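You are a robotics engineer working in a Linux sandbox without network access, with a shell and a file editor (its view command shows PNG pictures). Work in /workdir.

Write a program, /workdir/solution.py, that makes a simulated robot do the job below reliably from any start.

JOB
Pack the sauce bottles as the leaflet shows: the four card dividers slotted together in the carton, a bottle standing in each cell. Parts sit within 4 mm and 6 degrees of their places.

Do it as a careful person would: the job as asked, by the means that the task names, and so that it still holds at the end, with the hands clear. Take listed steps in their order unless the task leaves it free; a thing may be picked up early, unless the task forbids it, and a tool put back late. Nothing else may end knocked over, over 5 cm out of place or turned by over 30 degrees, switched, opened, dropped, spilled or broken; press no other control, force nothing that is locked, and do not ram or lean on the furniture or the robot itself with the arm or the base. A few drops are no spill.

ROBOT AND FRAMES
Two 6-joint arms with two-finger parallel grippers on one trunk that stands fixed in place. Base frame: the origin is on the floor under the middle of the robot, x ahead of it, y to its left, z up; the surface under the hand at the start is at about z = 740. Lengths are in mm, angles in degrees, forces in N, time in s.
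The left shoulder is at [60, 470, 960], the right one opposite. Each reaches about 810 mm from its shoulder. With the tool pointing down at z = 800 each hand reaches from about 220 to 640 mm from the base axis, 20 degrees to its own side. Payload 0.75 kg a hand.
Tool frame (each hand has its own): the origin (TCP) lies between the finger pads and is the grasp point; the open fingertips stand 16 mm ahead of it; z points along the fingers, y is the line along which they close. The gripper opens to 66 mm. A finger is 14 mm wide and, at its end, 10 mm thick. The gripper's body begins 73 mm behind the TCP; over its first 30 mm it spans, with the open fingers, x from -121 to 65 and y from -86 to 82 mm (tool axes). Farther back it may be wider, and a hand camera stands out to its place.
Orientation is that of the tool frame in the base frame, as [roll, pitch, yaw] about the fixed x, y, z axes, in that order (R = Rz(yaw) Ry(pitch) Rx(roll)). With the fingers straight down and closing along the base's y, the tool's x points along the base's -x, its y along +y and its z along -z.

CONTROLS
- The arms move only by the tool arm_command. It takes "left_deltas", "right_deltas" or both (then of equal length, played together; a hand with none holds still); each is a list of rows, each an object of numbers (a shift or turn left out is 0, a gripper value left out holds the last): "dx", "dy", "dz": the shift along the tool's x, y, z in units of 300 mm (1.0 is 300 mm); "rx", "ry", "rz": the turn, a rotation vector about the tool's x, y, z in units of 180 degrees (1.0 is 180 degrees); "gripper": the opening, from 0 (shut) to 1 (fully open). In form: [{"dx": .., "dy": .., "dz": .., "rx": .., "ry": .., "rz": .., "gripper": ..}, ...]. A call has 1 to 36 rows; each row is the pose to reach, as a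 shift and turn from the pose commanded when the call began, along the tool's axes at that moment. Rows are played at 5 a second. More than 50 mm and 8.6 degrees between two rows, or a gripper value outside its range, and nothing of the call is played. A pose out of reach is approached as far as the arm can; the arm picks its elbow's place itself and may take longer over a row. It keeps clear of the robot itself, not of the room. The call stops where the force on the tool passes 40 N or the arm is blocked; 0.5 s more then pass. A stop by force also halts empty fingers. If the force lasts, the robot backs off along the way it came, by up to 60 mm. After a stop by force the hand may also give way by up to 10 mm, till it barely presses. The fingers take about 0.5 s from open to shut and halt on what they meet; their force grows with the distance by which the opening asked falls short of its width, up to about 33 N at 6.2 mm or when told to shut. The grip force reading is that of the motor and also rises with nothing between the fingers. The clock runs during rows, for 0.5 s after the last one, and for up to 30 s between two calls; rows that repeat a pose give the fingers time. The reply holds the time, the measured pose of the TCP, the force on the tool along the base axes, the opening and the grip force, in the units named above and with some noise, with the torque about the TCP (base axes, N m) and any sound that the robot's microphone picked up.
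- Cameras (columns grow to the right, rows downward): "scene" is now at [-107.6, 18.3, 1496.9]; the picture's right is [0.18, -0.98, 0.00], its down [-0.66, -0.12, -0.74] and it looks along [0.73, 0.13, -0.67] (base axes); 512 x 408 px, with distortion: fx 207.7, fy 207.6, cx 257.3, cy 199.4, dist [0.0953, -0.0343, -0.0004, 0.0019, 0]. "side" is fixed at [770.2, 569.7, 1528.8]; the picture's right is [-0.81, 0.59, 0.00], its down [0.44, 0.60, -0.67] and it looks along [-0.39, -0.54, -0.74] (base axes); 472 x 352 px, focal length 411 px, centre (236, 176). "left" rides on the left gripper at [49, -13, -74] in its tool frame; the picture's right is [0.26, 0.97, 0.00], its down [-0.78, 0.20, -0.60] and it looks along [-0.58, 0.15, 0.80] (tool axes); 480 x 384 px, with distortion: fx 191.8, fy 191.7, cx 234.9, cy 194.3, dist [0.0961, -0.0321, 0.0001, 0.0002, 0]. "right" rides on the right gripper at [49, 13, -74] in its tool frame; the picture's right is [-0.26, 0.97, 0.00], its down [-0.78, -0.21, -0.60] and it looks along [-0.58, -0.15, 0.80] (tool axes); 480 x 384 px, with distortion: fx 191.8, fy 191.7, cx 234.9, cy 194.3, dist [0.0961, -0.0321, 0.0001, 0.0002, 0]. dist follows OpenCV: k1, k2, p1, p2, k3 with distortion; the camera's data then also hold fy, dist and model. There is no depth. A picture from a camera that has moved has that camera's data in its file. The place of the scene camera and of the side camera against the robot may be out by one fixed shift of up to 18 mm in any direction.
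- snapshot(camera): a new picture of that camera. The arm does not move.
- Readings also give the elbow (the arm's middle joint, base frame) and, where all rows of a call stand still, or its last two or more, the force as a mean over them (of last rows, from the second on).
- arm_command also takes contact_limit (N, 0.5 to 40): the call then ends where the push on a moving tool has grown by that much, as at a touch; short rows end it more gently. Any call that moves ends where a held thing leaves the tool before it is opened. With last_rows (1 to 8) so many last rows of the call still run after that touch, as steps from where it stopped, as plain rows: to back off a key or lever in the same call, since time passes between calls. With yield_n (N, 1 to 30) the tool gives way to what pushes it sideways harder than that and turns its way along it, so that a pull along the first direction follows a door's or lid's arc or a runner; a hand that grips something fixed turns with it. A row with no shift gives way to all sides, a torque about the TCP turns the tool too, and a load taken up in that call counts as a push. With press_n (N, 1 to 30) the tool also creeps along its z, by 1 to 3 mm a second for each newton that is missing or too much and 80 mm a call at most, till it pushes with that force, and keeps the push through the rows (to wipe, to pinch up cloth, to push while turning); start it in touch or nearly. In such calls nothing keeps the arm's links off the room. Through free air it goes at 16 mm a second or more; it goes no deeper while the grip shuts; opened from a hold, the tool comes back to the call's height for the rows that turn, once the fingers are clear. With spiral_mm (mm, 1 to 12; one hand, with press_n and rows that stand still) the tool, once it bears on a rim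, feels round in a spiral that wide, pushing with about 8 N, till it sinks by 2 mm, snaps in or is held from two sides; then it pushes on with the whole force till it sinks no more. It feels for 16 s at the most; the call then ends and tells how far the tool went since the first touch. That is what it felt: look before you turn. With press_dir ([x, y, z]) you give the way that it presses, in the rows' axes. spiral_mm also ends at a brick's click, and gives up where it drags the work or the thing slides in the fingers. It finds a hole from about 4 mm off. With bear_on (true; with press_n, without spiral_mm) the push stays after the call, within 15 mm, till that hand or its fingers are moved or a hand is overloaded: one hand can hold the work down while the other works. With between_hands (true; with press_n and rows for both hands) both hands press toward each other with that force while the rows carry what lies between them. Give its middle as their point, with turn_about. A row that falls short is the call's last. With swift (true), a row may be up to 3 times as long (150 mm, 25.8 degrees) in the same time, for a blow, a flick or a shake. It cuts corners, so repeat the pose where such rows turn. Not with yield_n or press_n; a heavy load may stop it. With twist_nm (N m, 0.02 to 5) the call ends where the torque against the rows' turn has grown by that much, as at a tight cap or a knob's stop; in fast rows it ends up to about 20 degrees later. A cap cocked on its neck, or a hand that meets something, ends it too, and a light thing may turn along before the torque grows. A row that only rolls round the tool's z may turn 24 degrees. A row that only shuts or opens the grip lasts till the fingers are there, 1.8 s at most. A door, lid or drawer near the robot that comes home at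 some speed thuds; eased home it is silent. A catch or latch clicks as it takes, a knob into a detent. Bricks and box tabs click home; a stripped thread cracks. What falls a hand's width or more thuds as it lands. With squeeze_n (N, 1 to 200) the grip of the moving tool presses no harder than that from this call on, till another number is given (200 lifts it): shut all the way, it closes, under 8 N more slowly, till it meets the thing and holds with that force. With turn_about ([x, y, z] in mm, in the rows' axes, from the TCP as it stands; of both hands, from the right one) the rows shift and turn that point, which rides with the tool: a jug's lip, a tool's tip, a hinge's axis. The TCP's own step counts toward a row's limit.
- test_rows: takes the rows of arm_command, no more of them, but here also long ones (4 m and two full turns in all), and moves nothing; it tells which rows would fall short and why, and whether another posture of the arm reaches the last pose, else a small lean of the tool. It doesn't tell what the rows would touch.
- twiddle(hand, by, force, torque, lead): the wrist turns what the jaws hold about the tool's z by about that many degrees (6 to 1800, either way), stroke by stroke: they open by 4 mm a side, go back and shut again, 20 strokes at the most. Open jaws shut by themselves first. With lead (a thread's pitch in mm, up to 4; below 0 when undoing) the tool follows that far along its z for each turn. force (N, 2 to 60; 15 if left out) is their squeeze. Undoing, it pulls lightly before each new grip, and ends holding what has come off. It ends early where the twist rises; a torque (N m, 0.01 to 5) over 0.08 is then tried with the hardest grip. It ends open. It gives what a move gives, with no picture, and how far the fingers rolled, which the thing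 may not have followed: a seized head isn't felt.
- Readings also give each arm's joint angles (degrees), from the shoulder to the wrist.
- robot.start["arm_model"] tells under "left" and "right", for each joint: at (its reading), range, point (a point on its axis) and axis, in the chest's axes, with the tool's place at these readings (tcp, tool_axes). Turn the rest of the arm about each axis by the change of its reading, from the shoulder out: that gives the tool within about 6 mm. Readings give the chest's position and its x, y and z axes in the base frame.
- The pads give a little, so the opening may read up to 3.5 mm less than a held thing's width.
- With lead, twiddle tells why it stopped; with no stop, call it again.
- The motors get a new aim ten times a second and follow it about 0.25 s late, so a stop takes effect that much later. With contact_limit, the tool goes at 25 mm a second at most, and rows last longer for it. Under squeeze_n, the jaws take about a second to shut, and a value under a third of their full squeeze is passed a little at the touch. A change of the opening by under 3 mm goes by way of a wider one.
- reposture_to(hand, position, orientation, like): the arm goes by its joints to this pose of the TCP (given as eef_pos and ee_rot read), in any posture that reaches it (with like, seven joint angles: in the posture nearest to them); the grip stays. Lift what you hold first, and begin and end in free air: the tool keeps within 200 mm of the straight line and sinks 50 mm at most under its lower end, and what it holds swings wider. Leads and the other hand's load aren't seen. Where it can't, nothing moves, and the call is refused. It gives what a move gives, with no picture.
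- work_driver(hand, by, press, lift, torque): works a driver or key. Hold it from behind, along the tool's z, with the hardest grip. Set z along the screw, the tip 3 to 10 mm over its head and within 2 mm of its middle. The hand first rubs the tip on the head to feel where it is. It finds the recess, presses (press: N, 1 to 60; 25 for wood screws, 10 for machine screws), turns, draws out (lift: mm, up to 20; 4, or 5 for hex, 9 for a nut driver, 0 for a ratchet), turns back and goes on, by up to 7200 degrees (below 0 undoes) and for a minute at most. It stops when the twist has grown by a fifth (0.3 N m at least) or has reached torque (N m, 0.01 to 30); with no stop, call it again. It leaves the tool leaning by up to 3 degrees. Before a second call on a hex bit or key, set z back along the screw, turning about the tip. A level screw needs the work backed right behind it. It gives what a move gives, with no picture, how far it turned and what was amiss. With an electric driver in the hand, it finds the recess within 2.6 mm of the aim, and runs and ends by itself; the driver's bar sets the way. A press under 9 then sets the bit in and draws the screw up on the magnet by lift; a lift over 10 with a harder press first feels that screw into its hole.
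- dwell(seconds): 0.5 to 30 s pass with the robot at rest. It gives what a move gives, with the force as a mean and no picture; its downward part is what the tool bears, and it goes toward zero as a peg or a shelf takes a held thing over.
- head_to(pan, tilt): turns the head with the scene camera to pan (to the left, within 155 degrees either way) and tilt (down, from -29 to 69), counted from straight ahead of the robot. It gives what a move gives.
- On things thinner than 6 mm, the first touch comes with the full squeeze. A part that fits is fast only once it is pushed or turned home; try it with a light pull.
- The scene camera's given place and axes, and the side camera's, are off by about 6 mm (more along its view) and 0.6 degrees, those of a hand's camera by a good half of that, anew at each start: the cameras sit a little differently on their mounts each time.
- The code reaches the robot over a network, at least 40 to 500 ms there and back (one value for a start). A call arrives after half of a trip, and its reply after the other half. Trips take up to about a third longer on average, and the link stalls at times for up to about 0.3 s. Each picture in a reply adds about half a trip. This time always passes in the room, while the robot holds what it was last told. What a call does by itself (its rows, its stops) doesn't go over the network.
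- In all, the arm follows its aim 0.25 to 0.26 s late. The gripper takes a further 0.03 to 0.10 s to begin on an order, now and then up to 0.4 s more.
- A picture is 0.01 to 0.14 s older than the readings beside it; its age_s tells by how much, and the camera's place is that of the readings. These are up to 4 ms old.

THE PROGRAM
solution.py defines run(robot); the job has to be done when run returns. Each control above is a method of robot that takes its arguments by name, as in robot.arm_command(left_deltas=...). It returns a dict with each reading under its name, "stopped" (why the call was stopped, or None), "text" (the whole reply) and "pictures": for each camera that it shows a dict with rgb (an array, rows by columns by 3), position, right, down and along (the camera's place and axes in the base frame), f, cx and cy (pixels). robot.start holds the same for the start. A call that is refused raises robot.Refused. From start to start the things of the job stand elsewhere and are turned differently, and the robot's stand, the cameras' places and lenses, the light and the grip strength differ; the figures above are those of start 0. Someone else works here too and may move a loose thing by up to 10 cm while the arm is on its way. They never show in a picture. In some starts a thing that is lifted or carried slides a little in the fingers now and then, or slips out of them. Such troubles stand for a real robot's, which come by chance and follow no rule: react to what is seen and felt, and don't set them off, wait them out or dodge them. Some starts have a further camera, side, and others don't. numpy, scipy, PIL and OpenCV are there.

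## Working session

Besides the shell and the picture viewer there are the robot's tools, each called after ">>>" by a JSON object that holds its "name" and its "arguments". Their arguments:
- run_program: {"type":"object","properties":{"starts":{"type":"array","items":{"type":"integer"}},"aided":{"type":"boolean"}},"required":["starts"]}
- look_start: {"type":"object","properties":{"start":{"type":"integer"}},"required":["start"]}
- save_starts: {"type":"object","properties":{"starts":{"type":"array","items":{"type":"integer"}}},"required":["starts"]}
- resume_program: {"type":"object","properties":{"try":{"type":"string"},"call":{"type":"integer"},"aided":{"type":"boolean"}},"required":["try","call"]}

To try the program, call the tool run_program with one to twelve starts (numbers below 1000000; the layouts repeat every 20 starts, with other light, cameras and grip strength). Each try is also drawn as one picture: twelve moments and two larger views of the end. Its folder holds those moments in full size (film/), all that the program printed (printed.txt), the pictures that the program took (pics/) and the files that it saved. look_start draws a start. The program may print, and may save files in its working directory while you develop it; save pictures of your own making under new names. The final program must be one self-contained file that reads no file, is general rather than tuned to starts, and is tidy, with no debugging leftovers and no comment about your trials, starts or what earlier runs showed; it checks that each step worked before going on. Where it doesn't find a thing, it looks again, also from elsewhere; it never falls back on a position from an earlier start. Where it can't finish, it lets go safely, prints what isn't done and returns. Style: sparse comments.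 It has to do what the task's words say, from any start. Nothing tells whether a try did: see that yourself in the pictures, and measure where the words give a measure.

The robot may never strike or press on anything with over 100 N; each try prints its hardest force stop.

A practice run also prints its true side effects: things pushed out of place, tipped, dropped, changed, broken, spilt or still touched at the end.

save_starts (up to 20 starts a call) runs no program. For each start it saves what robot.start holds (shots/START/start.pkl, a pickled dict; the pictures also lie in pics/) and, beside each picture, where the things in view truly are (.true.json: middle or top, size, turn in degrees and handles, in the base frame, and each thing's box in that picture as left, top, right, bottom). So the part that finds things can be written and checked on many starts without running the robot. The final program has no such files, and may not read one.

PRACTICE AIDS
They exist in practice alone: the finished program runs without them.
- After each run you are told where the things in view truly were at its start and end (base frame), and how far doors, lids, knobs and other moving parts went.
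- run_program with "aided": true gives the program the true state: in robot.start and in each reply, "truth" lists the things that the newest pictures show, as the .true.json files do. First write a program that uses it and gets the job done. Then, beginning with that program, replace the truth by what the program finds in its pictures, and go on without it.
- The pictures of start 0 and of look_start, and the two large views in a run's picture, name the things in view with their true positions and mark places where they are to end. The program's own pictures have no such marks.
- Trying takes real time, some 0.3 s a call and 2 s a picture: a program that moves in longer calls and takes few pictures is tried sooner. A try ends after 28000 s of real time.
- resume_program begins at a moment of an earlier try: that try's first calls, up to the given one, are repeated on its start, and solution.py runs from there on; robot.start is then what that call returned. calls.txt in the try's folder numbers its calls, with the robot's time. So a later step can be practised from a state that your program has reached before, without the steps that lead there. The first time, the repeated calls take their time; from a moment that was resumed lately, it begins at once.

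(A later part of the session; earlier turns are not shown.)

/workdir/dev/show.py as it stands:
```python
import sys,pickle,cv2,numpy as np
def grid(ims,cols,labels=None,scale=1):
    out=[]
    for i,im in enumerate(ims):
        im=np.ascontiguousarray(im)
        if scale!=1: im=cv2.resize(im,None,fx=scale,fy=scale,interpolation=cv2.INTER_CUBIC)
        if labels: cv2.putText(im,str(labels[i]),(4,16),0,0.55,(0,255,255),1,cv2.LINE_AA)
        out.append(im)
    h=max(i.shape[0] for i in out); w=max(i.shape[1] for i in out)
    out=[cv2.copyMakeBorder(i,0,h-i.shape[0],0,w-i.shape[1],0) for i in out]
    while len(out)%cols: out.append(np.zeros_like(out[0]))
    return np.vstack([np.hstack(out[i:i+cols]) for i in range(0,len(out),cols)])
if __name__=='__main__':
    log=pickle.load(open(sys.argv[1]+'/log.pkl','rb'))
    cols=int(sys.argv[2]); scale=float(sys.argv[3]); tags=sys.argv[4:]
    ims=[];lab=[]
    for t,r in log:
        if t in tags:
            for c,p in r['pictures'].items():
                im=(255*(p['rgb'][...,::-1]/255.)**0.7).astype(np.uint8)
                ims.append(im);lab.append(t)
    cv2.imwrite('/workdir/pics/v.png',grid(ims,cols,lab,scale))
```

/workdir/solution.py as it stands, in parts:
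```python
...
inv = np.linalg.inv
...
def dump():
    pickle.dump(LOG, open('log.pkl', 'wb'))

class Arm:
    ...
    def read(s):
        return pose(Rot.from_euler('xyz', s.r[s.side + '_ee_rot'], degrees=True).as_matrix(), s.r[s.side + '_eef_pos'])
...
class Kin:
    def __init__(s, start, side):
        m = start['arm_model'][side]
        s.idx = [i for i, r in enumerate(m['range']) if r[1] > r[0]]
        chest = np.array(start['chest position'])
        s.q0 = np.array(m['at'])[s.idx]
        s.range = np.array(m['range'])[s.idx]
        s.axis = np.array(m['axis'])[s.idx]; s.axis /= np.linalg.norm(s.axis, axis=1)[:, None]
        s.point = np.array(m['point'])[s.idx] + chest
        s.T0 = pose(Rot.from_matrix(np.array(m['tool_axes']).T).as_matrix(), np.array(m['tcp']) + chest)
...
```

```bash
cd /workdir
cat > dev/p1_geom.py <<'E'
"""Packs nine sauce bottles into a carton with four slotted card dividers."""
import itertools

import cv2
import numpy as np
from numpy.linalg import inv, norm
from scipy import ndimage
from scipy.spatial.transform import Rotation

TABLE = 740.0
BOX_HALF, BOX_HIGH, BOX_WALL, BOX_FLOOR = 78.5, 104.0, 3.8, 4.5
PAD_FACE, PAD_TOP, PITCH, SLIT = 67.5, 85.5, 46.0, 4.0
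CARD_HALF, CARD_HIGH, CARD_THICK = 73.0, 80.0, 3.0
RACK_FLOOR, RACK_PITCH = 6.0, 45.0
BOTTLE_R, BOTTLE_HIGH, CAP_R, CAP_FOOT = 19.0, 96.0, 10.0, 80.0
UP = np.array([0.0, 0.0, 1.0])
DOWN = np.diag([-1.0, 1.0, -1.0])


def rz(deg):
    c, s = np.cos(np.radians(deg)), np.sin(np.radians(deg))
    return np.array([[c, -s, 0], [s, c, 0], [0, 0, 1]])


def ry(deg):
    c, s = np.cos(np.radians(deg)), np.sin(np.radians(deg))
    return np.array([[c, 0, s], [0, 1, 0], [-s, 0, c]])


def pose(R=np.eye(3), p=(0, 0, 0)):
    T = np.eye(4)
    T[:3, :3], T[:3, 3] = R, p
    return T


def shift(x, y, z):
    return pose(p=(x, y, z))


def twist(v):
    """Pose from a shift (mm) and a rotation vector (degrees)."""
    return pose(cv2.Rodrigues(np.radians(np.asarray(v[3:], float)))[0], v[:3])


def untwist(T):
    R = T[:3, :3]
    v = np.array([R[2, 1] - R[1, 2], R[0, 2] - R[2, 0], R[1, 0] - R[0, 1]]) / 2
    if np.trace(R) > 2.99:
        return np.r_[T[:3, 3], np.degrees(v) * (1 + v @ v / 6)]
    return np.r_[T[:3, 3], Rotation.from_matrix(R).as_rotvec(degrees=True)]


def blend(A, B, t):
    return A @ twist(untwist(inv(A) @ B) * t)


def apply(T, P):
    return np.asarray(P, float) @ T[:3, :3].T + T[:3, 3]


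def unit(v):
    return v / np.maximum(norm(v, axis=-1, keepdims=True), 1e-9)


def wrap(deg, period=360.0):
    return (deg + period / 2) % period - period / 2


def heading(v):
    return np.degrees(np.arctan2(v[1], v[0]))


def tilt(T):
    return np.degrees(np.arccos(np.clip(T[2, 2], -1, 1)))


def hand_pose(p, yaw, lean=0.0):
    """Fingers down, leaning toward the heading yaw, closing across it."""
    return pose(rz(yaw) @ ry(-lean) @ DOWN, p)


class Kinematics:
    UPPER, FOREARM, HAND = np.array([59.55, 0, 300.0]), 300.0, 199.8
    JOINTS = [0, 1, 3, 4, 5, 6]

    def __init__(self, start, side):
        model = start["arm_model"][side]
        self.shoulder = np.add(model["point"][1], np.round(start["chest position"]))
        self.sign = np.sign(model["axis"][0][2])
        self.range = np.array(model["range"])[self.JOINTS]

    def chain(self, q):
        """Tool pose, joint axes and a point on each axis."""
        s = self.sign
        R0 = rz(s * q[0])
        elbow = self.shoulder + R0 @ ry(q[1]) @ self.UPPER
        R1 = R0 @ ry(q[1] + q[2])
        wrist = elbow + R1[:, 2] * self.FOREARM
        R2 = R1 @ rz(s * q[3])
        R3 = R2 @ ry(q[4]) @ rz(s * q[5])
        axes = np.array([s * UP, R0[:, 1], R0[:, 1], s * R1[:, 2], R2[:, 1], s * R3[:, 2]])
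        points = np.array([self.shoulder, self.shoulder, elbow, wrist, wrist, wrist])
        return pose(R3, wrist + R3[:, 2] * self.HAND), axes, points

    def forward(self, q):
        return self.chain(q)[0]

    def stretch(self, T):
        return norm(T[:3, 3] - T[:3, 2] * self.HAND - self.shoulder)

    def inverse(self, T):
        w = T[:3, 3] - T[:3, 2] * self.HAND - self.shoulder
        a, b, d = norm(self.UPPER), self.FOREARM, norm(w)
        if not 100 < d < a + b:
            return None
        bend = np.arccos((d * d - a * a - b * b) / (2 * a * b))
        upper = np.arctan2(norm(w[:2]), w[2]) - np.arctan2(b * np.sin(bend), a + b * np.cos(bend))
        offset = np.arctan2(self.UPPER[0], self.UPPER[2])
        q1, q2 = np.degrees([upper - offset, bend + offset])
        R = (rz(heading(w)) @ ry(q1 + q2)).T @ T[:3, :3]
        q4 = np.degrees(np.arccos(np.clip(R[2, 2], -1, 1)))
        s = self.sign
        return np.array([s * heading(w), q1, q2, s * heading(R[:, 2]), q4, s * heading([-R[2, 0], R[2, 1]])])

    def reaches(self, T, limit=603.0):
        q = self.inverse(T)
        return (q is not None and self.stretch(T) < limit and q[4] > 12 and abs(q[3]) < 110
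                and (q > self.range[:, 0] + 4).all() and (q < self.range[:, 1] - 4).all())

    def weight(self, q, load):
        """Gravity torque on each joint (N m) with a load (kg) at the fingers."""
        T, axes, points = self.chain(q)
        elbow, wrist = points[2], points[3]
        parts = [(0.9, (self.shoulder + elbow) / 2, 2), (0.8, (elbow + wrist) / 2, 3),
                 (0.9, wrist + T[:3, 2] * 90, 6), (load, T[:3, 3], 6)]
        torque = np.zeros(6)
        for mass, at, n in parts:
            arm = at - points[:n]
            torque[:n] += mass * 0.00981 * (axes[:n, 1] * arm[:, 0] - axes[:n, 0] * arm[:, 1])
        return torque


E
cat > dev/p2_vision.py <<'E'
# Expected colour steps across an edge, as weights on log RGB.
WARMER = np.array([1.0, 0.0, -1.0]) / 0.25
BRIGHTER = np.ones(3) / 3 / 0.22
REDDER = np.array([1.0, -1.0, 0.0]) / 0.25
YELLOWER = np.array([0.0, 1.0, -1.0]) / 0.35
COLD, WARM, LIT, OTHER = range(4)


def lookup(image, uv):
    flat = uv.reshape(-1, 2).astype(np.float32)
    grid = np.vstack([flat, np.zeros((1024 - len(flat) % 1024, 2), np.float32)]).reshape(-1, 1024, 2)
    out = cv2.remap(image, grid, None, cv2.INTER_LINEAR, borderMode=cv2.BORDER_REPLICATE)
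    return out.reshape((-1,) + image.shape[2:])[:len(flat)].reshape(uv.shape[:-1] + image.shape[2:])


class View:
    def __init__(self, picture):
        self.rgb = picture["rgb"]
        U, _, V = np.linalg.svd(np.c_[picture["right"], picture["down"], picture["along"]])
        self.given = pose(U @ V, picture["position"])
        self.f = np.array([picture["f"], picture.get("fy", picture["f"])])
        self.c = np.array([picture["cx"], picture["cy"]])
        self.dist = np.array(picture.get("dist", np.zeros(5)), float)
        self.size = np.array(self.rgb.shape[1::-1])
        self.smooth = cv2.GaussianBlur(self.rgb.astype(np.float32), (0, 0), 0.5)
        self.log = np.log(cv2.GaussianBlur(self.smooth, (0, 0), 0.5) + 6)
        self.free = np.ones(self.rgb.shape[:2], np.uint8)

    def pix(self, X):
        depth = np.maximum(X[..., 2], 1e-3)
        x, y = X[..., 0] / depth, X[..., 1] / depth
        r2 = np.minimum(x * x + y * y, 3.0)
        k1, k2, p1, p2, k3 = self.dist
        g = 1 + r2 * (k1 + r2 * (k2 + r2 * k3))
        u = x * g + 2 * p1 * x * y + p2 * (r2 + 2 * x * x)
        v = y * g + p1 * (r2 + 2 * y * y) + 2 * p2 * x * y
        return np.stack([u, v], -1) * self.f + self.c

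    def rays(self, uv):
        K = np.array([[self.f[0], 0, self.c[0]], [0, self.f[1], self.c[1]], [0, 0, 1]])
        uv = np.asarray(uv, float).reshape(-1, 1, 2)
        xy = cv2.undistortPointsIter(uv, K, self.dist, None, None, (3, 30, 1e-6))[:, 0]
        return np.c_[xy, np.ones(len(xy))]

    def shows(self, X):
        uv = self.pix(X)
        inside = (X[..., 2] > 15) & (uv > 3).all(-1) & (uv < self.size - 4).all(-1)
        inside &= np.hypot(X[..., 0], X[..., 1]) < 1.55 * X[..., 2]
        return inside & (lookup(self.free, np.clip(uv, -1, 1e3)) > 0)

    def cover(self, X, margin):
        """Rules out the pixels in the convex hull of these camera-frame points."""
        hull = cv2.convexHull(np.clip(self.pix(X), -3000, 3000).astype(np.int32))
        cv2.fillConvexPoly(self.free, hull, 0)
        cv2.polylines(self.free, [hull], True, 0, 2 * margin + 1)

    def normals(self, T, P, along, outward):
        """Picture normals of edges through P, on the side that outward points to."""
        uv = self.pix(apply(T, P))
        t = unit(self.pix(apply(T, P + along * 0.1)) - uv)
        n = np.c_[-t[:, 1], t[:, 0]]
        rate = ((self.pix(apply(T, P + outward * 0.1)) - uv) * n).sum(1) / 0.1
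        return n * np.where(rate < 0, -1, 1)[:, None], np.abs(rate)

    def slopes(self, T, P, n):
        uv = self.pix(apply(T, P))
        return np.stack([((self.pix(apply(T @ twist(e * 0.01), P)) - uv) * n).sum(1) / 0.01 for e in np.eye(6)], 1)

    def across(self, image, uv, n, offsets):
        t = np.c_[n[:, 1], -n[:, 0]]
        line = uv[:, None] + offsets[None, :, None] * n[:, None]
        return sum(lookup(image, line + k * t[:, None]) for k in (-1, 0, 1)) / 3

    def edges(self, uv, n, want, reach):
        """Offset along n, to a fraction of a pixel, and strength of the best matching edge."""
        offsets = np.arange(-reach - 2, reach + 2.01, 0.5)
        level = (self.across(self.log, uv, n, offsets) * want[:, None]).sum(2)
        colour = self.across(self.smooth, uv, n, offsets)
        step = level[:, 6:] - level[:, :-6]
        k = (step * (1 - 0.4 * (offsets[3:-3] / (reach + 1)) ** 2)).argmax(1)
        row = np.arange(len(uv))
        rise = ((colour[:, 2:] - colour[:, :-2]) * unit(colour[row, k + 6] - colour[row, k])[:, None]).sum(2)
        near = np.clip(k[:, None] + np.arange(5), 1, rise.shape[1] - 2)
        j = near[row, rise[row[:, None], near].argmax(1)]
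        a, b, c = rise[row, j - 1], rise[row, j], rise[row, j + 1]
        fine = np.clip(0.5 * (a - c) / np.minimum(a - 2 * b + c, -1e-6), -1, 1)
        return offsets[1:-1][j] + 0.5 * fine, np.clip((step[row, k] - 0.3) / 0.6, 0, 1)


def cast(bodies, rays):
    """Distance to, and material of, what each camera ray meets first."""
    depth, material = np.full(len(rays), np.inf), np.full(len(rays), COLD)
    for shape, T in bodies:
        d, m = shape.cast(inv(T)[:3, 3], rays @ T[:3, :3])
        material = np.where(d < depth, m, material)
        depth = np.minimum(d, depth)
    return depth, material


class Blocks:
    """A body of boxes (low corner, high corner, material); a LIT box is warm with a light rim."""

    def __init__(self, boxes, gap=3.0):
        self.low, self.high, self.material = (np.array(v) for v in zip(*boxes))
        P, along = [], []
        for low, high, axis in ((lo, hi, a) for lo, hi in zip(self.low, self.high) for a in range(3)):
            count = int((high[axis] - low[axis] - 5) / gap)
            for u, v in itertools.product((low, high), repeat=2):
                p = np.zeros((max(count, 0), 3))
                p[:, axis] = np.linspace(low[axis] + 4, high[axis] - 4, len(p))
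                p[:, (axis + 1) % 3], p[:, (axis + 2) % 3] = u[(axis + 1) % 3], v[(axis + 2) % 3]
                P.append(p)
                along.append(np.tile(np.eye(3)[axis], (len(p), 1)))
        self.P, self.along = np.vstack(P), np.vstack(along)

    def cast(self, origin, rays):
        rays = np.where(np.abs(rays) < 1e-9, 1e-9, rays)[:, None]
        a, b = (self.low - origin) / rays, (self.high - origin) / rays
        enter, leave = np.minimum(a, b), np.maximum(a, b).min(2)
        depth = enter.max(2)
        depth = np.where((depth < leave) & (depth > 0), depth, np.inf)
        k, row = depth.argmin(1), np.arange(len(rays))
        material = self.material[k]
        top = (enter[row, k].argmax(1) == 2) & (self.high[k, 2] > self.high[self.material == LIT, 2].max(initial=0) - 1)
        return depth[row, k], np.where((material == LIT) & ~top, WARM, material)

    def outline(self, view, T, others, side=1.2):
        bodies = [(self, T)] + list(others)
        X = apply(T, self.P)
        i = np.nonzero(view.shows(X))[0]
        i = i[cast(bodies, unit(X[i]))[0] > norm(X[i], axis=1) - 1.0]
        outward = unit(np.cross(self.P[i] - inv(T)[:3, 3], self.along[i]))
        n, rate = view.normals(T, self.P[i], self.along[i], outward)
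        step = outward @ T[:3, :3].T * (side / np.maximum(rate, 1e-3))[:, None]
        a, b = cast(bodies, unit(X[i] + step))[1], cast(bodies, unit(X[i] - step))[1]
        warm, lit = (a > COLD) * 1 - (b > COLD), (a == LIT) * 1 - (b == LIT)
        want = np.where(warm[:, None] != 0, warm[:, None] * WARMER, lit[:, None] * BRIGHTER)
        good = (a != b) & (a != OTHER) & (b != OTHER)
        return self.P[i][good], n[good], want[good]


def turned(boxes, T):
    corners = [(apply(T, low), apply(T, high), material) for low, high, material in boxes]
    return [(np.minimum(a, b), np.maximum(a, b), material) for a, b, material in corners]


def carton_boxes():
    h, i, s = BOX_HALF, BOX_HALF - BOX_WALL, PITCH / 2
    side = [((i, -h, 2), (h, h, BOX_HIGH), WARM)]
    for a, b in ((-i, -s - SLIT / 2), (-s + SLIT / 2, s - SLIT / 2), (s + SLIT / 2, i)):
        side.append(((PAD_FACE, a, BOX_FLOOR), (i, b, PAD_TOP), COLD))
    floor = [((-i, -i, 2), (i, i, BOX_FLOOR), WARM)]
    return floor + [box for k in range(4) for box in turned(side, pose(rz(90 * k)))]


def card_boxes(slots_up):
    """A divider along x, standing on z = 0."""
    h, t, s, half = CARD_HALF, CARD_THICK / 2, PITCH / 2, CARD_HIGH / 2
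    whole, cut = ((0, half), (half, CARD_HIGH))[::1 if slots_up else -1]
    boxes = [((-h, -t, whole[0]), (h, t, whole[1]), LIT)]
    for a, b in ((-h, -s - SLIT / 2), (-s + SLIT / 2, s - SLIT / 2), (s + SLIT / 2, h)):
        boxes.append(((a, -t, cut[0]), (b, t, cut[1]), LIT))
    return boxes


class Fit:
    """Finds a shape's pose in a picture, from a guess with covariance."""

    def __init__(self, view, shape, guess, cov, others=lambda T: ()):
        self.view, self.shape, self.guess, self.others = view, shape, guess, others
        self.cov = cov + 1e-6 * np.eye(6)
        self.T, self.info, self.score, self.count = guess, np.zeros((6, 6)), 0.0, 0
        if self.search(self.cov) > 12:
            self.search(self.cov / 9)
        for reach in (3, 2, 2):
            self.polish(reach)

    def outline(self):
        P, n, want = self.shape.outline(self.view, self.T, self.others(self.T))
        return P, n, want, self.view.pix(apply(self.T, P)), self.view.slopes(self.T, P, n)

    def search(self, cov):
        P, n, want, uv, J = self.outline()
        if len(P) < 12:
            return 0
        keep = np.linspace(0, len(P) - 1, min(len(P), 220)).astype(int)
        n, want, uv, J = n[keep], want[keep], uv[keep], J[keep]
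        spread = np.sqrt(np.einsum("ij,jk,ik->i", J, cov, J))
        reach = int(min(3.5 * np.percentile(spread, 85), 60))
        if reach < 3:
            return reach
        level = (self.view.across(self.view.log, uv, n, np.arange(-reach - 1.5, reach + 2)) * want[:, None]).sum(2)
        table = np.clip(level[:, 3:] - level[:, :-3], -0.3, 1)
        rng = np.random.default_rng(0)
        root, weight = np.linalg.cholesky(cov), inv(cov)
        tries = 1.3 * rng.normal(size=(3000, 6)) @ root.T
        for scale in np.geomspace(0.5, 0.4 / reach, 8):
            soft = ndimage.gaussian_filter1d(ndimage.maximum_filter1d(table, 1 + 2 * int(scale * reach / 8)),
                                             max(0.6, scale * reach / 10))
            cell = np.clip(np.rint(tries @ J.T).astype(int) + reach, 0, 2 * reach)
            merit = soft[np.arange(len(J)), cell].mean(1) - 0.004 * np.einsum("ij,jk,ik->i", tries, weight, tries)
            best = tries[np.argsort(-merit)[:60]]
            a, b, c = best[rng.integers(0, len(best), (3, 1500))]
            tries = np.vstack([best, a + 0.4 * (b - c) * rng.random((1500, 1)) + scale * rng.normal(size=(1500, 6)) @ root.T])
        self.T = self.T @ twist(best[0])
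        return reach

    def polish(self, reach):
        P, n, want, uv, J = self.outline()
        self.count = len(P)
        if len(P) < 12:
            self.score = 0.0
            return
        offset, strength = self.view.edges(uv, n, want, reach)
        drift, prior, step = untwist(inv(self.guess) @ self.T), inv(self.cov), np.zeros(6)
        trust = 1 / (0.3 + len(P) / 150)
        for width in (reach, reach * 0.6, reach * 0.4):
            w = trust * strength / (1 + ((offset - J @ step) / width) ** 2) ** 2
            self.info = J.T @ (J * w[:, None])
            step = np.linalg.solve(self.info + prior, J.T @ (w * offset) - prior @ drift)
        self.T = self.T @ twist(step)
        self.points, self.support = P, strength * (np.abs(offset - J @ step) < 0.9)
        self.score = self.support.mean()


E
cat > dev/dbg.py <<'E'
import pickle
def overlay(view, fits, scale=2, gamma=.7):
    im = cv2.resize((255 * (view.rgb[..., ::-1] / 255.) ** gamma).astype(np.uint8), None, fx=scale, fy=scale, interpolation=cv2.INTER_CUBIC)
    for f in fits:
        if not hasattr(f, 'points'): continue
        uv = (view.pix(apply(f.T, f.points)) + .5) * scale - .5
        for p, w in zip(uv, f.support):
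            cv2.circle(im, tuple(np.round(p * 16).astype(int).tolist()), 14, (0, 255, 0) if w > .4 else (255, 0, 255), -1, cv2.LINE_AA, 4)
    return im
np.set_printoptions(precision=2, suppress=True, linewidth=170)
E
cat > /tmp/g.py <<'E'
for f in ('p1_geom','p2_vision','dbg'): exec(open(f'/workdir/dev/{f}.py').read())
import sys; sys.path.insert(0,'/workdir/dev')
from show import grid
from scipy.optimize import least_squares
log=dict(pickle.load(open('/workdir/runs/004_start6/log.pkl','rb')))
MOUNT={s:pose(Rotation.from_euler('xyz',[-36.67,0,90-14.85*k],degrees=True).as_matrix(),[48.5,-12.9*k,-73.9]) for s,k in(('left',1),('right',-1))}
class Fingers:
    def __init__(s,gap,par): s.gap=gap; s.par=par
    def pts(s,par=None):
        a=s.par if par is None else par
        L=[((a[0],a[1],14),(a[2],a[3],-12),(1,0,0),14),((a[4],a[5],14),(a[6],a[7],-42),(-1,0,0),24),((-3,a[8],a[9]),(3,a[8],a[10]),(0,0,1),4)]
        P=[];D=[];O=[]
        for k in(-1,1):
            for p,q,o,n in L:
                p=(np.array(p)+[0,s.gap/2,0])*[1,k,1];q=(np.array(q)+[0,s.gap/2,0])*[1,k,1]
                P.append(np.linspace(p,q,n));D.append(np.tile(unit(q-p),(n,1)));O.append(np.tile(o,(n,1)))
        return np.vstack(P),np.vstack(D),np.vstack(O)
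    def outline(s,view,T,others):
        P,D,O=s.pts(); n,_=view.normals(T,P,D,O)
        return P,n,np.tile(BRIGHTER/2,(len(P),1))
par=np.array([7,3,16,12,-7,1,-19,6,0.8,18,18.])
data=[]
for g in (1,.75):
    for side in('left','right'):
        r=log[side[0]+'fin%g'%g]; data.append((('s6',side),View(r['pictures'][side]),66*g))
r=log['lfin0.5']; 
for s in range(20):
    if s==6: continue
    d=pickle.load(open(f'/workdir/shots/{s}/start.pkl','rb'))
    for side in('left','right'): data.append(((s,side),View(d['pictures'][side]),66))
keys=sorted(set(d[0] for d in data),key=str)
cov=np.diag(np.square([3.5,3.5,3.5,.35,.35,.35]))
# start from hand-picked outline points
v=data[0][1]; M=MOUNT['left']
def px(u,v,k): return np.array([(u-960*(k%2))/2-.25,(v-568*(k//2))/2+100-.25])
lines={0:[(-1,33,px(350,71,0),px(110,85,0)),(1,33,px(602,135,0),px(830,250,0)),(-1,16.5,px(1377,89,1),px(1170,122,1)),(1,16.5,px(1503,121,1),px(1720,238,1))],
1:[(-1,33,px(351,107,0),px(160,455,0)),(1,33,px(586,170,0),px(660,490,0)),(-1,16.5,px(1372,124,1),px(1245,470,1)),(1,16.5,px(1493,155,1),px(1532,485,1))]}
def f(x):
    a,m=x[:11],x[11:]; o=[]
    for li,(p,q) in enumerate([((a[0],a[1],14),(a[2],a[3],-12)),((a[4],a[5],14),(a[6],a[7],-42))]):
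        for k,h,u0,u1 in lines[li]:
            A,B=[apply(inv(shift(*m)@M),(np.array(z)+[0,h,0])*[1,k,1]) for z in(p,q)]
            o+=list(unit(v.rays([u0,u1]))@unit(np.cross(A,B))*192)
    return np.r_[o,(a-par)*.02,m*.05]
r=least_squares(f,np.r_[par,0,0,0]); par=r.x[:11]; print(r.x,np.abs(r.fun).max())
ms={k:np.zeros(6) for k in keys}
for it in range(4):
    obs=[]
    for k,v,g in data:
        sh=Fingers(g,par); F=Fit(v,sh,inv(MOUNT[k[1]]),cov)
        P,n,want,uv,J=F.outline(); off,st=v.edges(uv,n,want,3 if it<2 else 2)
        ms[k]=untwist(inv(MOUNT[k[1]])@inv(F.T)); obs.append((k,v,sh,uv+n*off[:,None],n,st*(F.score>.3)*(3 if k[0]=='s6' else 1),F))
    def f(x):
        o=[]
        for k,v,sh,q,n,st,F in obs:
            i=keys.index(k); T=inv(MOUNT[k[1]]@twist(x[11+6*i:17+6*i]))
            o.append(((v.pix(apply(T,sh.pts(x[:11])[0]))-q)*n).sum(1)*st)
        return np.r_[np.concatenate(o),x[11:]/np.tile([3.5]*3+[.35]*3,len(keys))*.4,(x[:11]-par)*.05]
    import scipy.sparse as sp
    N=84;S=sp.lil_matrix((N*len(obs)+6*len(keys)+11,11+6*len(keys)),dtype=int); S[:,:11]=1
    for j,o in enumerate(obs): i=keys.index(o[0]); S[N*j:N*j+N,11+6*i:17+6*i]=1
    for j in range(6*len(keys)): S[N*len(obs)+j,11+j]=1
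    r=least_squares(f,np.r_[par,np.concatenate([ms[k] for k in keys])],jac_sparsity=S,loss='cauchy',f_scale=.7,max_nfev=25,x_scale='jac')
    par=r.x[:11]; print(par,np.median(np.abs(r.fun)),np.mean([o[6].score for o in obs]))
m=r.x[11:].reshape(-1,6)
tt=np.array([(MOUNT[k[1]]@twist(x))[:3,3]-MOUNT[k[1]][:3,3] for k,x in zip(keys,m)])
print(tt.mean(0),tt.std(0),np.abs(tt).max(0),m.std(0)); print([(k,tt[i]) for i,k in enumerate(keys) if k[0]=='s6']); print(np.array([o[6].score for o in obs]))
cv2.imwrite('/workdir/pics/v.png',grid([overlay(obs[i][1],[obs[i][6]],2,.5)[220:720,150:850] for i in (0,3,6,9)],2))
E
python3 /tmp/g.py
```

```text
[  8.78   4.57  14.59  15.09  -3.89   1.1  -22.28   5.91   0.8   18.    18.    -0.03  -1.31  -0.32] 0.9395187295917097
[  8.87   4.8   14.52  14.89  -3.88   1.12 -22.38   5.94   0.72  17.86  19.32] 0.09329493810213374 0.851955702390085
[  8.87   4.9   14.51  14.91  -3.85   1.12 -22.53   5.99   0.71  17.76  19.37] 0.08743640724441906 0.8672836881624381
[  8.9    4.93  14.51  14.94  -3.85   1.13 -22.63   6.03   0.72  17.7   19.45] 0.08295442619845164 0.8679951682597041
[  8.91   4.94  14.51  14.99  -3.82   1.12 -22.67   6.04   0.72  17.68  19.49] 0.0840146952256976 0.8694827256327425
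[0.73 0.55 1.1 ] [2.59 2.26 3.07] [8.09 6.54 8.33] [2.11 1.99 3.58 0.13 0.12 0.21]
[(('s6', 'left'), array([ 0.49, -1.21, -3.02])), (('s6', 'right'), array([2.61, 4.21, 2.62]))]
[0.91 0.64 0.93 0.65 0.94 0.8  0.96 0.77 0.95 0.71 0.98 0.74 0.96 0.87 0.98 0.71 0.95 0.86 0.95 0.79 0.95 0.81 0.97 0.86 0.98 0.73 0.96 0.69 0.92 0.89 0.95 0.88 0.97
 0.9  0.94 0.71 0.97 0.86 0.96 0.83 0.98 0.77]
```

View /workdir/pics/v.png

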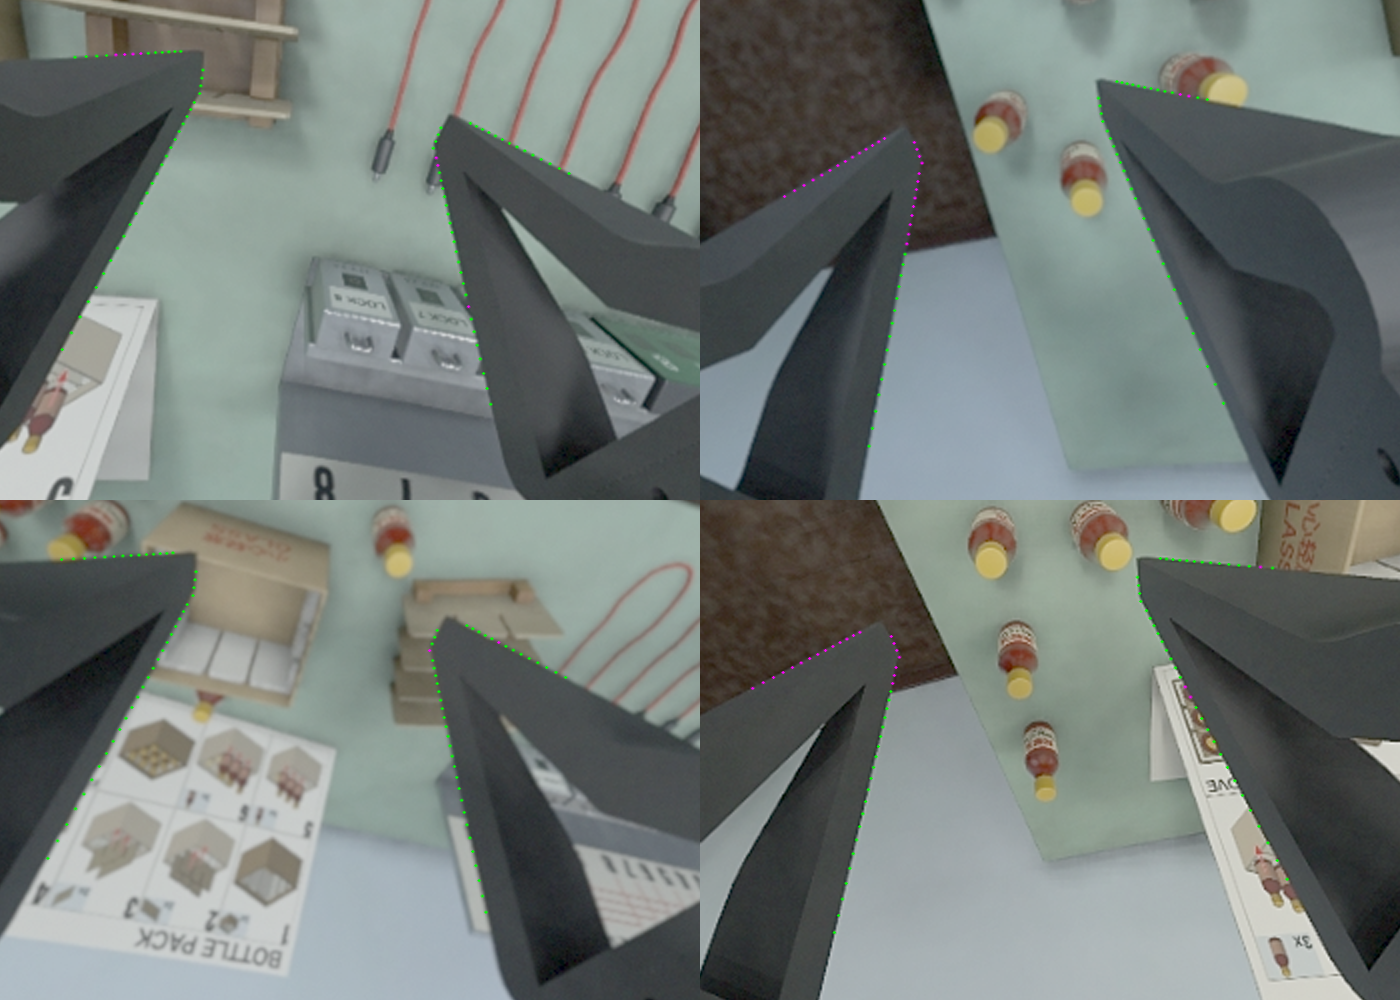

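```bash
cd /workdir; python3 - <<'E'
exec(open('dev/p1_geom.py').read()); exec(open('dev/p2_vision.py').read())
import pickle
LL=pickle.load(open('/workdir/runs/004_start6/log.pkl','rb'))
for side in('left','right'):
    D=[pickle.load(open(f'/workdir/shots/{s}/start.pkl','rb')) for s in range(20)]
    v=[]
    for d in D:
        T=pose(Rotation.from_euler('xyz',d[side+'_ee_rot'],degrees=True).as_matrix(),d[side+'_eef_pos'])
        M=inv(T)@View(d['pictures'][side]).given
        v.append(np.r_[M[:3,3],Rotation.from_matrix(M[:3,:3]).as_euler('xyz',degrees=True)])
    K=Kinematics(D[0],side); print(np.mean(v,0).round(2),np.std(v,0).round(2),K.inverse(T).round(1),d[side+'_joint angles'])
E
python3 - <<'E'
s=open('/workdir/dev/p2_vision.py').read()
s=s.replace('''class Fit:''','''class Fingers:
    """The outline of both fingers in the tool frame."""
    LINES = (((7.9, 4.9, 12.7), (13.5, 15.0, -13.3), (1, 0, 0), 14),
             ((-4.8, 1.1, 12.7), (-23.7, 6.0, -43.3), (-1, 0, 0), 24),
             ((-4.0, 0.7, 16.4), (2.0, 0.7, 18.2), (0, 0, 1), 4))
    PARTS = (((7, 1, 17), (-5, 1, 18), (7, 4, 16), (-5, 4, 17), (18, 4, -34), (18, 22, -34), (-27, 6, -52), (-27, 24, -52)),
             ((18, 4, -34), (18, 23, -34), (26, 4, -40), (26, 24, -40), (28, 5, -48), (28, 24, -48), (20, 6, -60),
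              (20, 26, -60), (-27, 6, -52), (-27, 26, -52), (-20, 4, -75), (-20, 26, -75)))

    def __init__(self, gap):
        self.gap = gap

    def both(self, P):
        return [(np.add(P, [0, self.gap / 2, 0])) * [1, k, 1] for k in (-1, 1)]

    def hide(self, view, T):
        for part in self.PARTS:
            for P in self.both(part):
                view.cover(apply(T, P), 4)

    def outline(self, view, T, others):
        lines = [(np.linspace(a, b, count), unit(b - a), outward) for *ends, outward, count in self.LINES
                 for a, b in self.both(ends)]
        P = np.vstack([line[0] for line in lines])
        along, outward = (np.vstack([np.tile(line[k], (len(line[0]), 1)) for line in lines]) for k in (1, 2))
        return P, view.normals(T, P, along, outward)[0], np.tile(BRIGHTER / 2, (len(P), 1))


class Fit:''')
open('/workdir/dev/p2_vision.py','w').write(s)
E
cat > dev/p3_world.py <<'E'
class Trouble(Exception):
    pass


class Belief:
    """Joint Gaussian estimate of the arms' errors, the cameras' mounts and the things' places."""

    def __init__(self):
        self.x, self.P, self.slots = np.zeros(0), np.zeros((0, 0)), {}

    def reset(self, key, spread):
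        if key not in self.slots:
            self.slots[key] = np.arange(len(self.x), len(self.x) + len(spread))
            self.x, self.P = np.pad(self.x, (0, len(spread))), np.pad(self.P, (0, len(spread)))
        i = self.slots[key]
        self.x[i], self.P[i], self.P[:, i] = 0, 0, 0
        self.P[i, i] = np.square(spread)

    def loosen(self, key, spread):
        i = self.slots[key]
        self.P[i, i] += np.square(spread)

    def fade(self, key, keep, spread):
        i = self.slots[key]
        self.x[i] *= keep
        self.P[i] *= keep
        self.P[:, i] *= keep
        self.P[i, i] += (1 - keep ** 2) * np.square(spread)

    def __getitem__(self, key):
        return self.x[self.slots[key]]

    def linear(self, function, keys):
        """A pose that depends on the state, and its slopes."""
        T = function()
        back, H = inv(T), np.zeros((6, len(self.x)))
        for i in {i for key in keys for i in self.slots[key]}:
            self.x[i] += 0.01
            H[:, i] = untwist(back @ function()) / 0.01
            self.x[i] -= 0.01
        return T, H

    def absorb(self, function, H, fit):
        gain = self.P @ H.T
        for _ in range(2):
            self.x += gain @ np.linalg.solve(fit.cov, untwist(inv(function()) @ fit.T))
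        self.P -= gain @ fit.info @ np.linalg.solve(np.eye(6) + fit.cov @ fit.info, gain.T)
        self.P = (self.P + self.P.T) / 2


class Thing:
    """A rigid thing that stands in the room, or rides in a hand."""

    def __init__(self, belief, name, shape):
        self.belief, self.name, self.shape = belief, name, shape
        self.arm, self.base = None, np.eye(4)

    def place(self, T, spread, arm=None):
        self.arm, self.base = arm, T
        self.belief.reset(self.name, spread)

    def local(self):
        return self.base @ twist(self.belief[self.name])

    def keys(self):
        return [self.name] + (self.arm.keys if self.arm else [])

    def pose(self):
        return self.arm.pose() @ self.local() if self.arm else self.local()

    @property
    def at(self):
        return self.pose()[:3, 3]


class Arm:
    OPEN = 66.0
    WOBBLE = np.array([1.2, 1.2, 1.2, 0.5, 0.5, 0.5])

    def __init__(self, robot, side, belief):
        self.robot, self.side, self.belief = robot, side, belief
        self.kin = Kinematics(robot.start, side)
        k = -self.kin.sign
        self.mount = pose(Rotation.from_euler("xyz", [-36.67, 0, 90 - 14.85 * k], degrees=True).as_matrix(),
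                          [48.6, -12.9 * k, -73.9])
        self.keys = [side + name for name in (" joints", " sag", " wobble", " mount")]
        spreads = ([0.6, 0.6, 0.9, 2, 2, 2], [0, 0.08, 0.15, 1.5, 1.5, 0], self.WOBBLE, [3, 3, 3, 0.35, 0.35, 0.35])
        for key, spread in zip(self.keys, spreads):
            belief.reset(key, spread)
        self.load, self.opening, self.held = 0.0, self.OPEN, None
        # How far each joint trails its command when it last ran backward (row 0) or forward (row 1).
        self.trail = np.array([[0.33, 1.0, 0.75, 0.3, 0.2, 0.33], [-0.33, -0.5, -0.25, -0.3, -0.35, -0.33]])
        self.q = None
        self.take(robot.start)
        self.command, self.aim = self.read.copy(), self.q.copy()

    def take(self, reply):
        s = self.side
        self.gap, self.force = reply[s + "_finger_gap"], np.array(reply[s + "_force"])
        self.set_reading(pose(Rotation.from_euler("xyz", reply[s + "_ee_rot"], degrees=True).as_matrix(), reply[s + "_eef_pos"]))

    def set_reading(self, T):
        q = self.kin.inverse(T)
        if q is None:
            raise Trouble("the %s arm is at the end of its reach" % self.side)
        if self.q is not None:
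            self.belief.fade(self.keys[2], np.exp(-norm(q - self.q) / 60), self.WOBBLE)
        self.read, self.q = T, q

    def pose(self, q=None):
        """Where the tool truly is at these joint readings."""
        q = self.q if q is None else q
        offset, sag, wobble = (self.belief[key] for key in self.keys[:3])
        return self.kin.forward(q + offset + sag * self.kin.weight(q, self.load)) @ twist(wobble)

    def camera_in_hand(self):
        return self.mount @ twist(self.belief[self.keys[3]])

    def camera(self):
        return self.pose() @ self.camera_in_hand()

    def joints_for(self, T):
        """The joint readings at which the tool is truly at T."""
        reading = T
        for _ in range(4):
            reading = self.within_reach(reading)
            q = self.kin.inverse(reading)
            reading = reading @ inv(self.pose(q)) @ T
        return self.kin.inverse(self.within_reach(reading))

    def within_reach(self, T):
        excess = self.kin.stretch(T) - 604.0
        if excess <= 0:
            return T
        return shift(*(-excess * unit(T[:3, 3] - T[:3, 2] * self.kin.HAND - self.kin.shoulder))) @ T

    def snapshot(self):
        view = View(self.robot.snapshot(camera=self.side)["pictures"][self.side])
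        self.set_reading(view.given @ inv(self.mount))
        return view

    def line(self, start, T, speed):
        A, B = self.kin.forward(start), self.kin.forward(self.joints_for(T))
        step = untwist(inv(A) @ B)
        count = int(max(norm(step[:3]) / speed, norm(step[3:]) / (0.3 * speed)) * 5) + 1
        return [self.kin.inverse(self.within_reach(blend(A, B, (i + 1) / count))) for i in range(count)]

    def arc(self, start, T, speed):
        """A path that is straight in the joints and doesn't sink below its ends."""
        end = self.joints_for(T)
        A, B = self.kin.forward(start), self.kin.forward(end)
        count = int(max(norm(A[:3, 3] - B[:3, 3]) / speed, norm(end - start) / (0.3 * speed)) * 5) + 1
        path = []
        for t in np.linspace(0, 1, count + 1)[1:]:
            C = self.kin.forward(start + (end - start) * t)
            C[2, 3] = max(C[2, 3], A[2, 3] + (B[2, 3] - A[2, 3]) * t)
            path.append(self.kin.inverse(self.within_reach(C)))
        return path

    def play(self, path, opening=None, rest=0, **options):
        """Runs through joint readings, leading each joint by what its friction makes it trail."""
        if opening is not None:
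            self.opening = opening
        start, last, lag, poses = self.q, self.q, self.q - self.aim, []
        ways = np.zeros(6)
        for q in path:
            moved = np.abs(q - last) > 0.04
            ways = np.where(moved, np.sign(q - last), ways)
            lag = np.where(ways > 0, self.trail[1], np.where(ways < 0, self.trail[0], lag))
            last = np.where(moved, q, last)
            poses.append(self.within_reach(self.kin.forward(q - lag)))
        self.send((poses or [self.command]) + (poses or [self.command])[-1:] * rest, **options)
        return start, ways

    def send(self, poses, **options):
        steps, last = [], self.command
        for T in poses:
            move = untwist(inv(last) @ T)
            count = int(max(norm(move[:3]) / 48, norm(move[3:]) / 8.3)) + 1
            steps += [blend(last, T, (i + 1) / count) for i in range(count)]
            last = T
        self.stopped = None
        while steps and not self.stopped:
            rows, count = [], 0
            for T in steps[:36]:
                move = untwist(inv(self.command) @ T)
                if norm(move[3:]) > 170:
                    break
                values = np.r_[move[:3] / 300, move[3:] / 180, self.opening / self.OPEN]
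                rows.append(dict(zip(("dx", "dy", "dz", "rx", "ry", "rz", "gripper"), values.tolist())))
            reply = self.robot.arm_command(**{self.side + "_deltas": rows}, **options)
            self.command, steps = steps[len(rows) - 1], steps[len(rows):]
            self.take(reply)
            self.stopped = reply["stopped"]
            if "the measured one" in reply["text"]:
                self.command = self.read.copy()
            self.aim = self.kin.inverse(self.command)

    def learn(self, start, ways):
        for j in np.nonzero((self.q - start) * ways > 0.3)[0]:
            row = int(ways[j] > 0)
            surprise = np.clip(self.q[j] - self.aim[j] - self.trail[row, j], -0.5, 0.5)
            self.trail[row, j] += 0.35 * surprise
            self.trail[1 - row, j] += 0.1 * surprise

    def go(self, *targets, speed=60.0, opening=None, free=True, curved=False, **options):
        path = []
        for T in targets:
            path += (self.arc if curved else self.line)(path[-1] if path else self.q, T, speed)
        if speed > 70 and len(path) > 1:
            path[-1:] = [path[-2] + (path[-1] - path[-2]) * t for t in (0.7, 0.93, 1.0)]
        run = self.play(path, opening, **options)
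        if free and not self.stopped:
            self.learn(*run)

    def miss(self, T, point=(0, 0, 0)):
        now = self.pose()
        return apply(T, point) - apply(now, point), norm(untwist(inv(now) @ T)[3:])

    def settle(self, T, within=1.0, point=(0, 0, 0), tries=4):
        for _ in range(tries):
            offset, angle = self.miss(T, point)
            if norm(offset[:2]) < within and abs(offset[2]) < 2.5 * within and angle < within:
                return True
            self.go(T, speed=25)
        return False

    def grip(self, opening, rows=3, **options):
        self.play([], opening, rest=rows - 1, **options)


E
cat > dev/e3.py <<'E'
import time
LOG = []
class Rec:
    def __init__(s, robot): s.r = robot; s.start = robot.start; s.Refused = robot.Refused; LOG.append(('start', {}, robot.start))
    def __getattr__(s, name):
        def f(**kw):
            r = getattr(s.r, name)(**kw); LOG.append((name, kw, r))
            if r.get('stopped'): print('STOP', r['stopped'])
            return r
        return f
NP = [0]
def save(view, fits, tag):
    NP[0] += 1
    cv2.imwrite('o%02d_%s.png' % (NP[0], tag), overlay(view, fits))
def see(B, arm, view, thing, others=(), tag=''):
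    f = lambda: inv(arm.camera()) @ thing.pose()
    T, H = B.linear(f, arm.keys + thing.keys())
    t0 = time.time()
    rel = [(o.shape, inv(arm.camera()) @ o.pose()) for o in others]
    fit = Fit(view, thing.shape, T, H @ B.P @ H.T, lambda T: rel)
    print('  see', tag, thing.name, 'score %.2f n %d' % (fit.score, fit.count), untwist(inv(T) @ fit.T), 'sd', np.sqrt(np.diag(inv(fit.info + inv(fit.cov)))), '%.1fs' % (time.time() - t0))
    if fit.score > .35: B.absorb(f, H, fit)
    return fit
def look(B, arm, things, tag, calib=False):
    view = arm.snapshot(); fits = []
    if calib:
        f = lambda: inv(arm.camera_in_hand())
        T, H = B.linear(f, arm.keys[3:])
        fit = Fit(view, Fingers(arm.gap), T, H @ B.P @ H.T); B.absorb(f, H, fit); fits.append(fit)
        print('mount', fit.score, B[arm.keys[3]])
    Fingers(arm.gap).hide(view, inv(arm.camera_in_hand()))
    for t in things: fits.append(see(B, arm, view, t, [o for o in things if o is not t], tag))
    save(view, fits, tag)
def rack_boxes(cards):
    boxes = [((-62, -85, 0), (62, 85, RACK_FLOOR), WARM)]
    for x in (-50, 50):
        for a, b in ((-85, -69.5), (-65.5, -24.5), (-20.5, 20.5), (24.5, 65.5), (69.5, 85)):
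            boxes.append(((x - 8, a, RACK_FLOOR), (x + 8, b, 30), WARM))
    for k in cards: boxes += turned(card_boxes(k < 2), shift(0, (k - 1.5) * 45, RACK_FLOOR))
    return boxes
def rep(arm, T, tag):
    o, a = arm.miss(T); print(tag, 'miss', o, '%.1f' % a, 'lag', arm.q - arm.aim, 'F', arm.force, 'gap', arm.gap)
def run(robot):
    try: main(Rec(robot))
    finally: pickle.dump(LOG, open('log.pkl', 'wb'))
def main(robot):
    B = Belief(); L, R = Arm(robot, 'left', B), Arm(robot, 'right', B)
    tr = {t['name']: t for t in robot.start['truth']}
    box = Thing(B, 'box', Blocks(carton_boxes())); t = tr['bottle carton']
    box.place(pose(rz(wrap(t['yaw'], 90)), t['centre'][:2] + [740]), [1, 1, 0, 0, 0, .5])
    rack = Thing(B, 'rack', Blocks(rack_boxes(range(4)))); t = tr['divider holder']
    rack.place(pose(rz(t['yaw']), t['centre'][:2] + [740]), [1, 1, 0, 0, 0, .5])
    by = heading(box.pose()[:3, 0]); ryaw = t['yaw']
    L.go(hand_pose(box.at + [0, 60, 230], by - 90, 10), speed=150, curved=True); look(B, L, [box, rack], 'box', True)
    R.go(hand_pose(box.at + [-130, -150, 230], 45, 0), speed=150, curved=True); look(B, R, [box, rack], 'boxR', True)
    left = [0, 1, 2, 3]; inside = []
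    for k in range(3):
        lean = 20
        C = rack.pose() @ shift(0, (k - 1.5) * 45, 6)
        G = hand_pose([0, 0, 72], 0, lean) @ shift(0, 0, -6)
        L.go(shift(0, 0, 70) @ C @ G, speed=150, curved=True, opening=30); rep(L, shift(0, 0, 70) @ C @ G, 'pre'); look(B, L, [rack, box], 'rack')
        C = rack.pose() @ shift(0, (k - 1.5) * 45, 6)
        L.go(shift(0, 0, 30) @ C @ G); rep(L, shift(0, 0, 30) @ C @ G, 'pre2'); look(B, L, [rack, box], 'rack')
        C = rack.pose() @ shift(0, (k - 1.5) * 45, 6)
        L.go(C @ G, speed=30); rep(L, C @ G, 'at'); L.settle(C @ G); rep(L, C @ G, 'at')
        L.grip(0); rep(L, C @ G, 'shut')
        card = Thing(B, 'card%d' % k, Blocks(card_boxes(k < 2)))
        loc = inv(L.pose()) @ C
        card.place(loc, [1.5, 1.5, 1.5, 2, 1.5, 2], L); left.remove(k); rack.shape = Blocks(rack_boxes(left))
        L.go(shift(0, 0, 40) @ C @ G, shift(0, 0, 125) @ C @ G, speed=50); rep(L, shift(0, 0, 125) @ C @ G, 'up'); look(B, L, [card, rack, box], 'held')
        slot = pose(rz(-90), [(23, -23)[k], 0, BOX_FLOOR]) if k < 2 else pose(rz(0), [0, 23, BOX_FLOOR])
        tgt = lambda h: shift(0, 0, h) @ box.pose() @ slot @ inv(card.local())
        L.go(tgt(120), speed=120, curved=True); rep(L, tgt(120), 'over'); look(B, L, [box, card], 'over'); look(B, R, [box, card], 'overR')
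        L.go(tgt(104), speed=25); L.settle(tgt(104), .8); rep(L, tgt(104), 'rim'); look(B, L, [box, card], 'rim'); look(B, R, [box, card], 'rimR')
        L.settle(tgt(104), .8)
        for h in (94, 85, 77, 68, 55, 42, 30, 18, 8, 0, -5, -10):
            L.go(tgt(h), speed=25, free=False); rep(L, tgt(h), 'h%d' % h)
            if h in (85, 42, 0): look(B, L, [box, card], 'in'); look(B, R, [box, card], 'inR')
            if L.miss(tgt(h))[0][2] < -8: break
        L.go(tgt(0), speed=25); L.grip(16)
        inside += turned(card_boxes(k < 2), slot); box.shape = Blocks(carton_boxes() + inside)
        L.go(shift(0, 0, 100) @ L.pose()); look(B, L, [box], 'done')
        print(L.trail, B[L.keys[0]], B[L.keys[1]])
    # drag the carton by its near wall
    R.go(hand_pose([300, -300, 1000], 0), speed=150, curved=True)
    W = lambda z, d=0: shift(-d, 0, 0) @ box.pose() @ hand_pose([-76.5, 0, z], -90, 0)
    L.go(W(160), speed=150, curved=True, opening=30); L.go(W(104), speed=30); L.grip(0); rep(L, W(104), 'wall')
    for d in (10, 30, 70): L.go(W(104, d), speed=25); rep(L, W(104, d), 'drag')
    L.grip(20); L.go(W(200, 70))
E
cat dev/p1_geom.py dev/p2_vision.py dev/p3_world.py dev/dbg.py dev/e3.py > solution.py
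```

```text
[ 4.850e+01 -1.275e+01 -7.399e+01 -3.664e+01 -1.000e-02  7.517e+01] [0.17 0.27 0.13 0.06 0.05 0.06] [54.4 28.6 63.8  0.1 88.9 54.1] [54.4, 28.7, 0.0, 63.7, 0.1, 88.9, 54.0]
[ 4.8530e+01  1.2930e+01 -7.4040e+01 -3.6650e+01 -1.0000e-02  1.0484e+02] [0.23 0.25 0.12 0.04 0.06 0.05] [25.5  1.3 96.2 -0.  83.6 25.3] [25.5, 1.3, 0.0, 96.2, 0.0, 83.7, 25.3]
```

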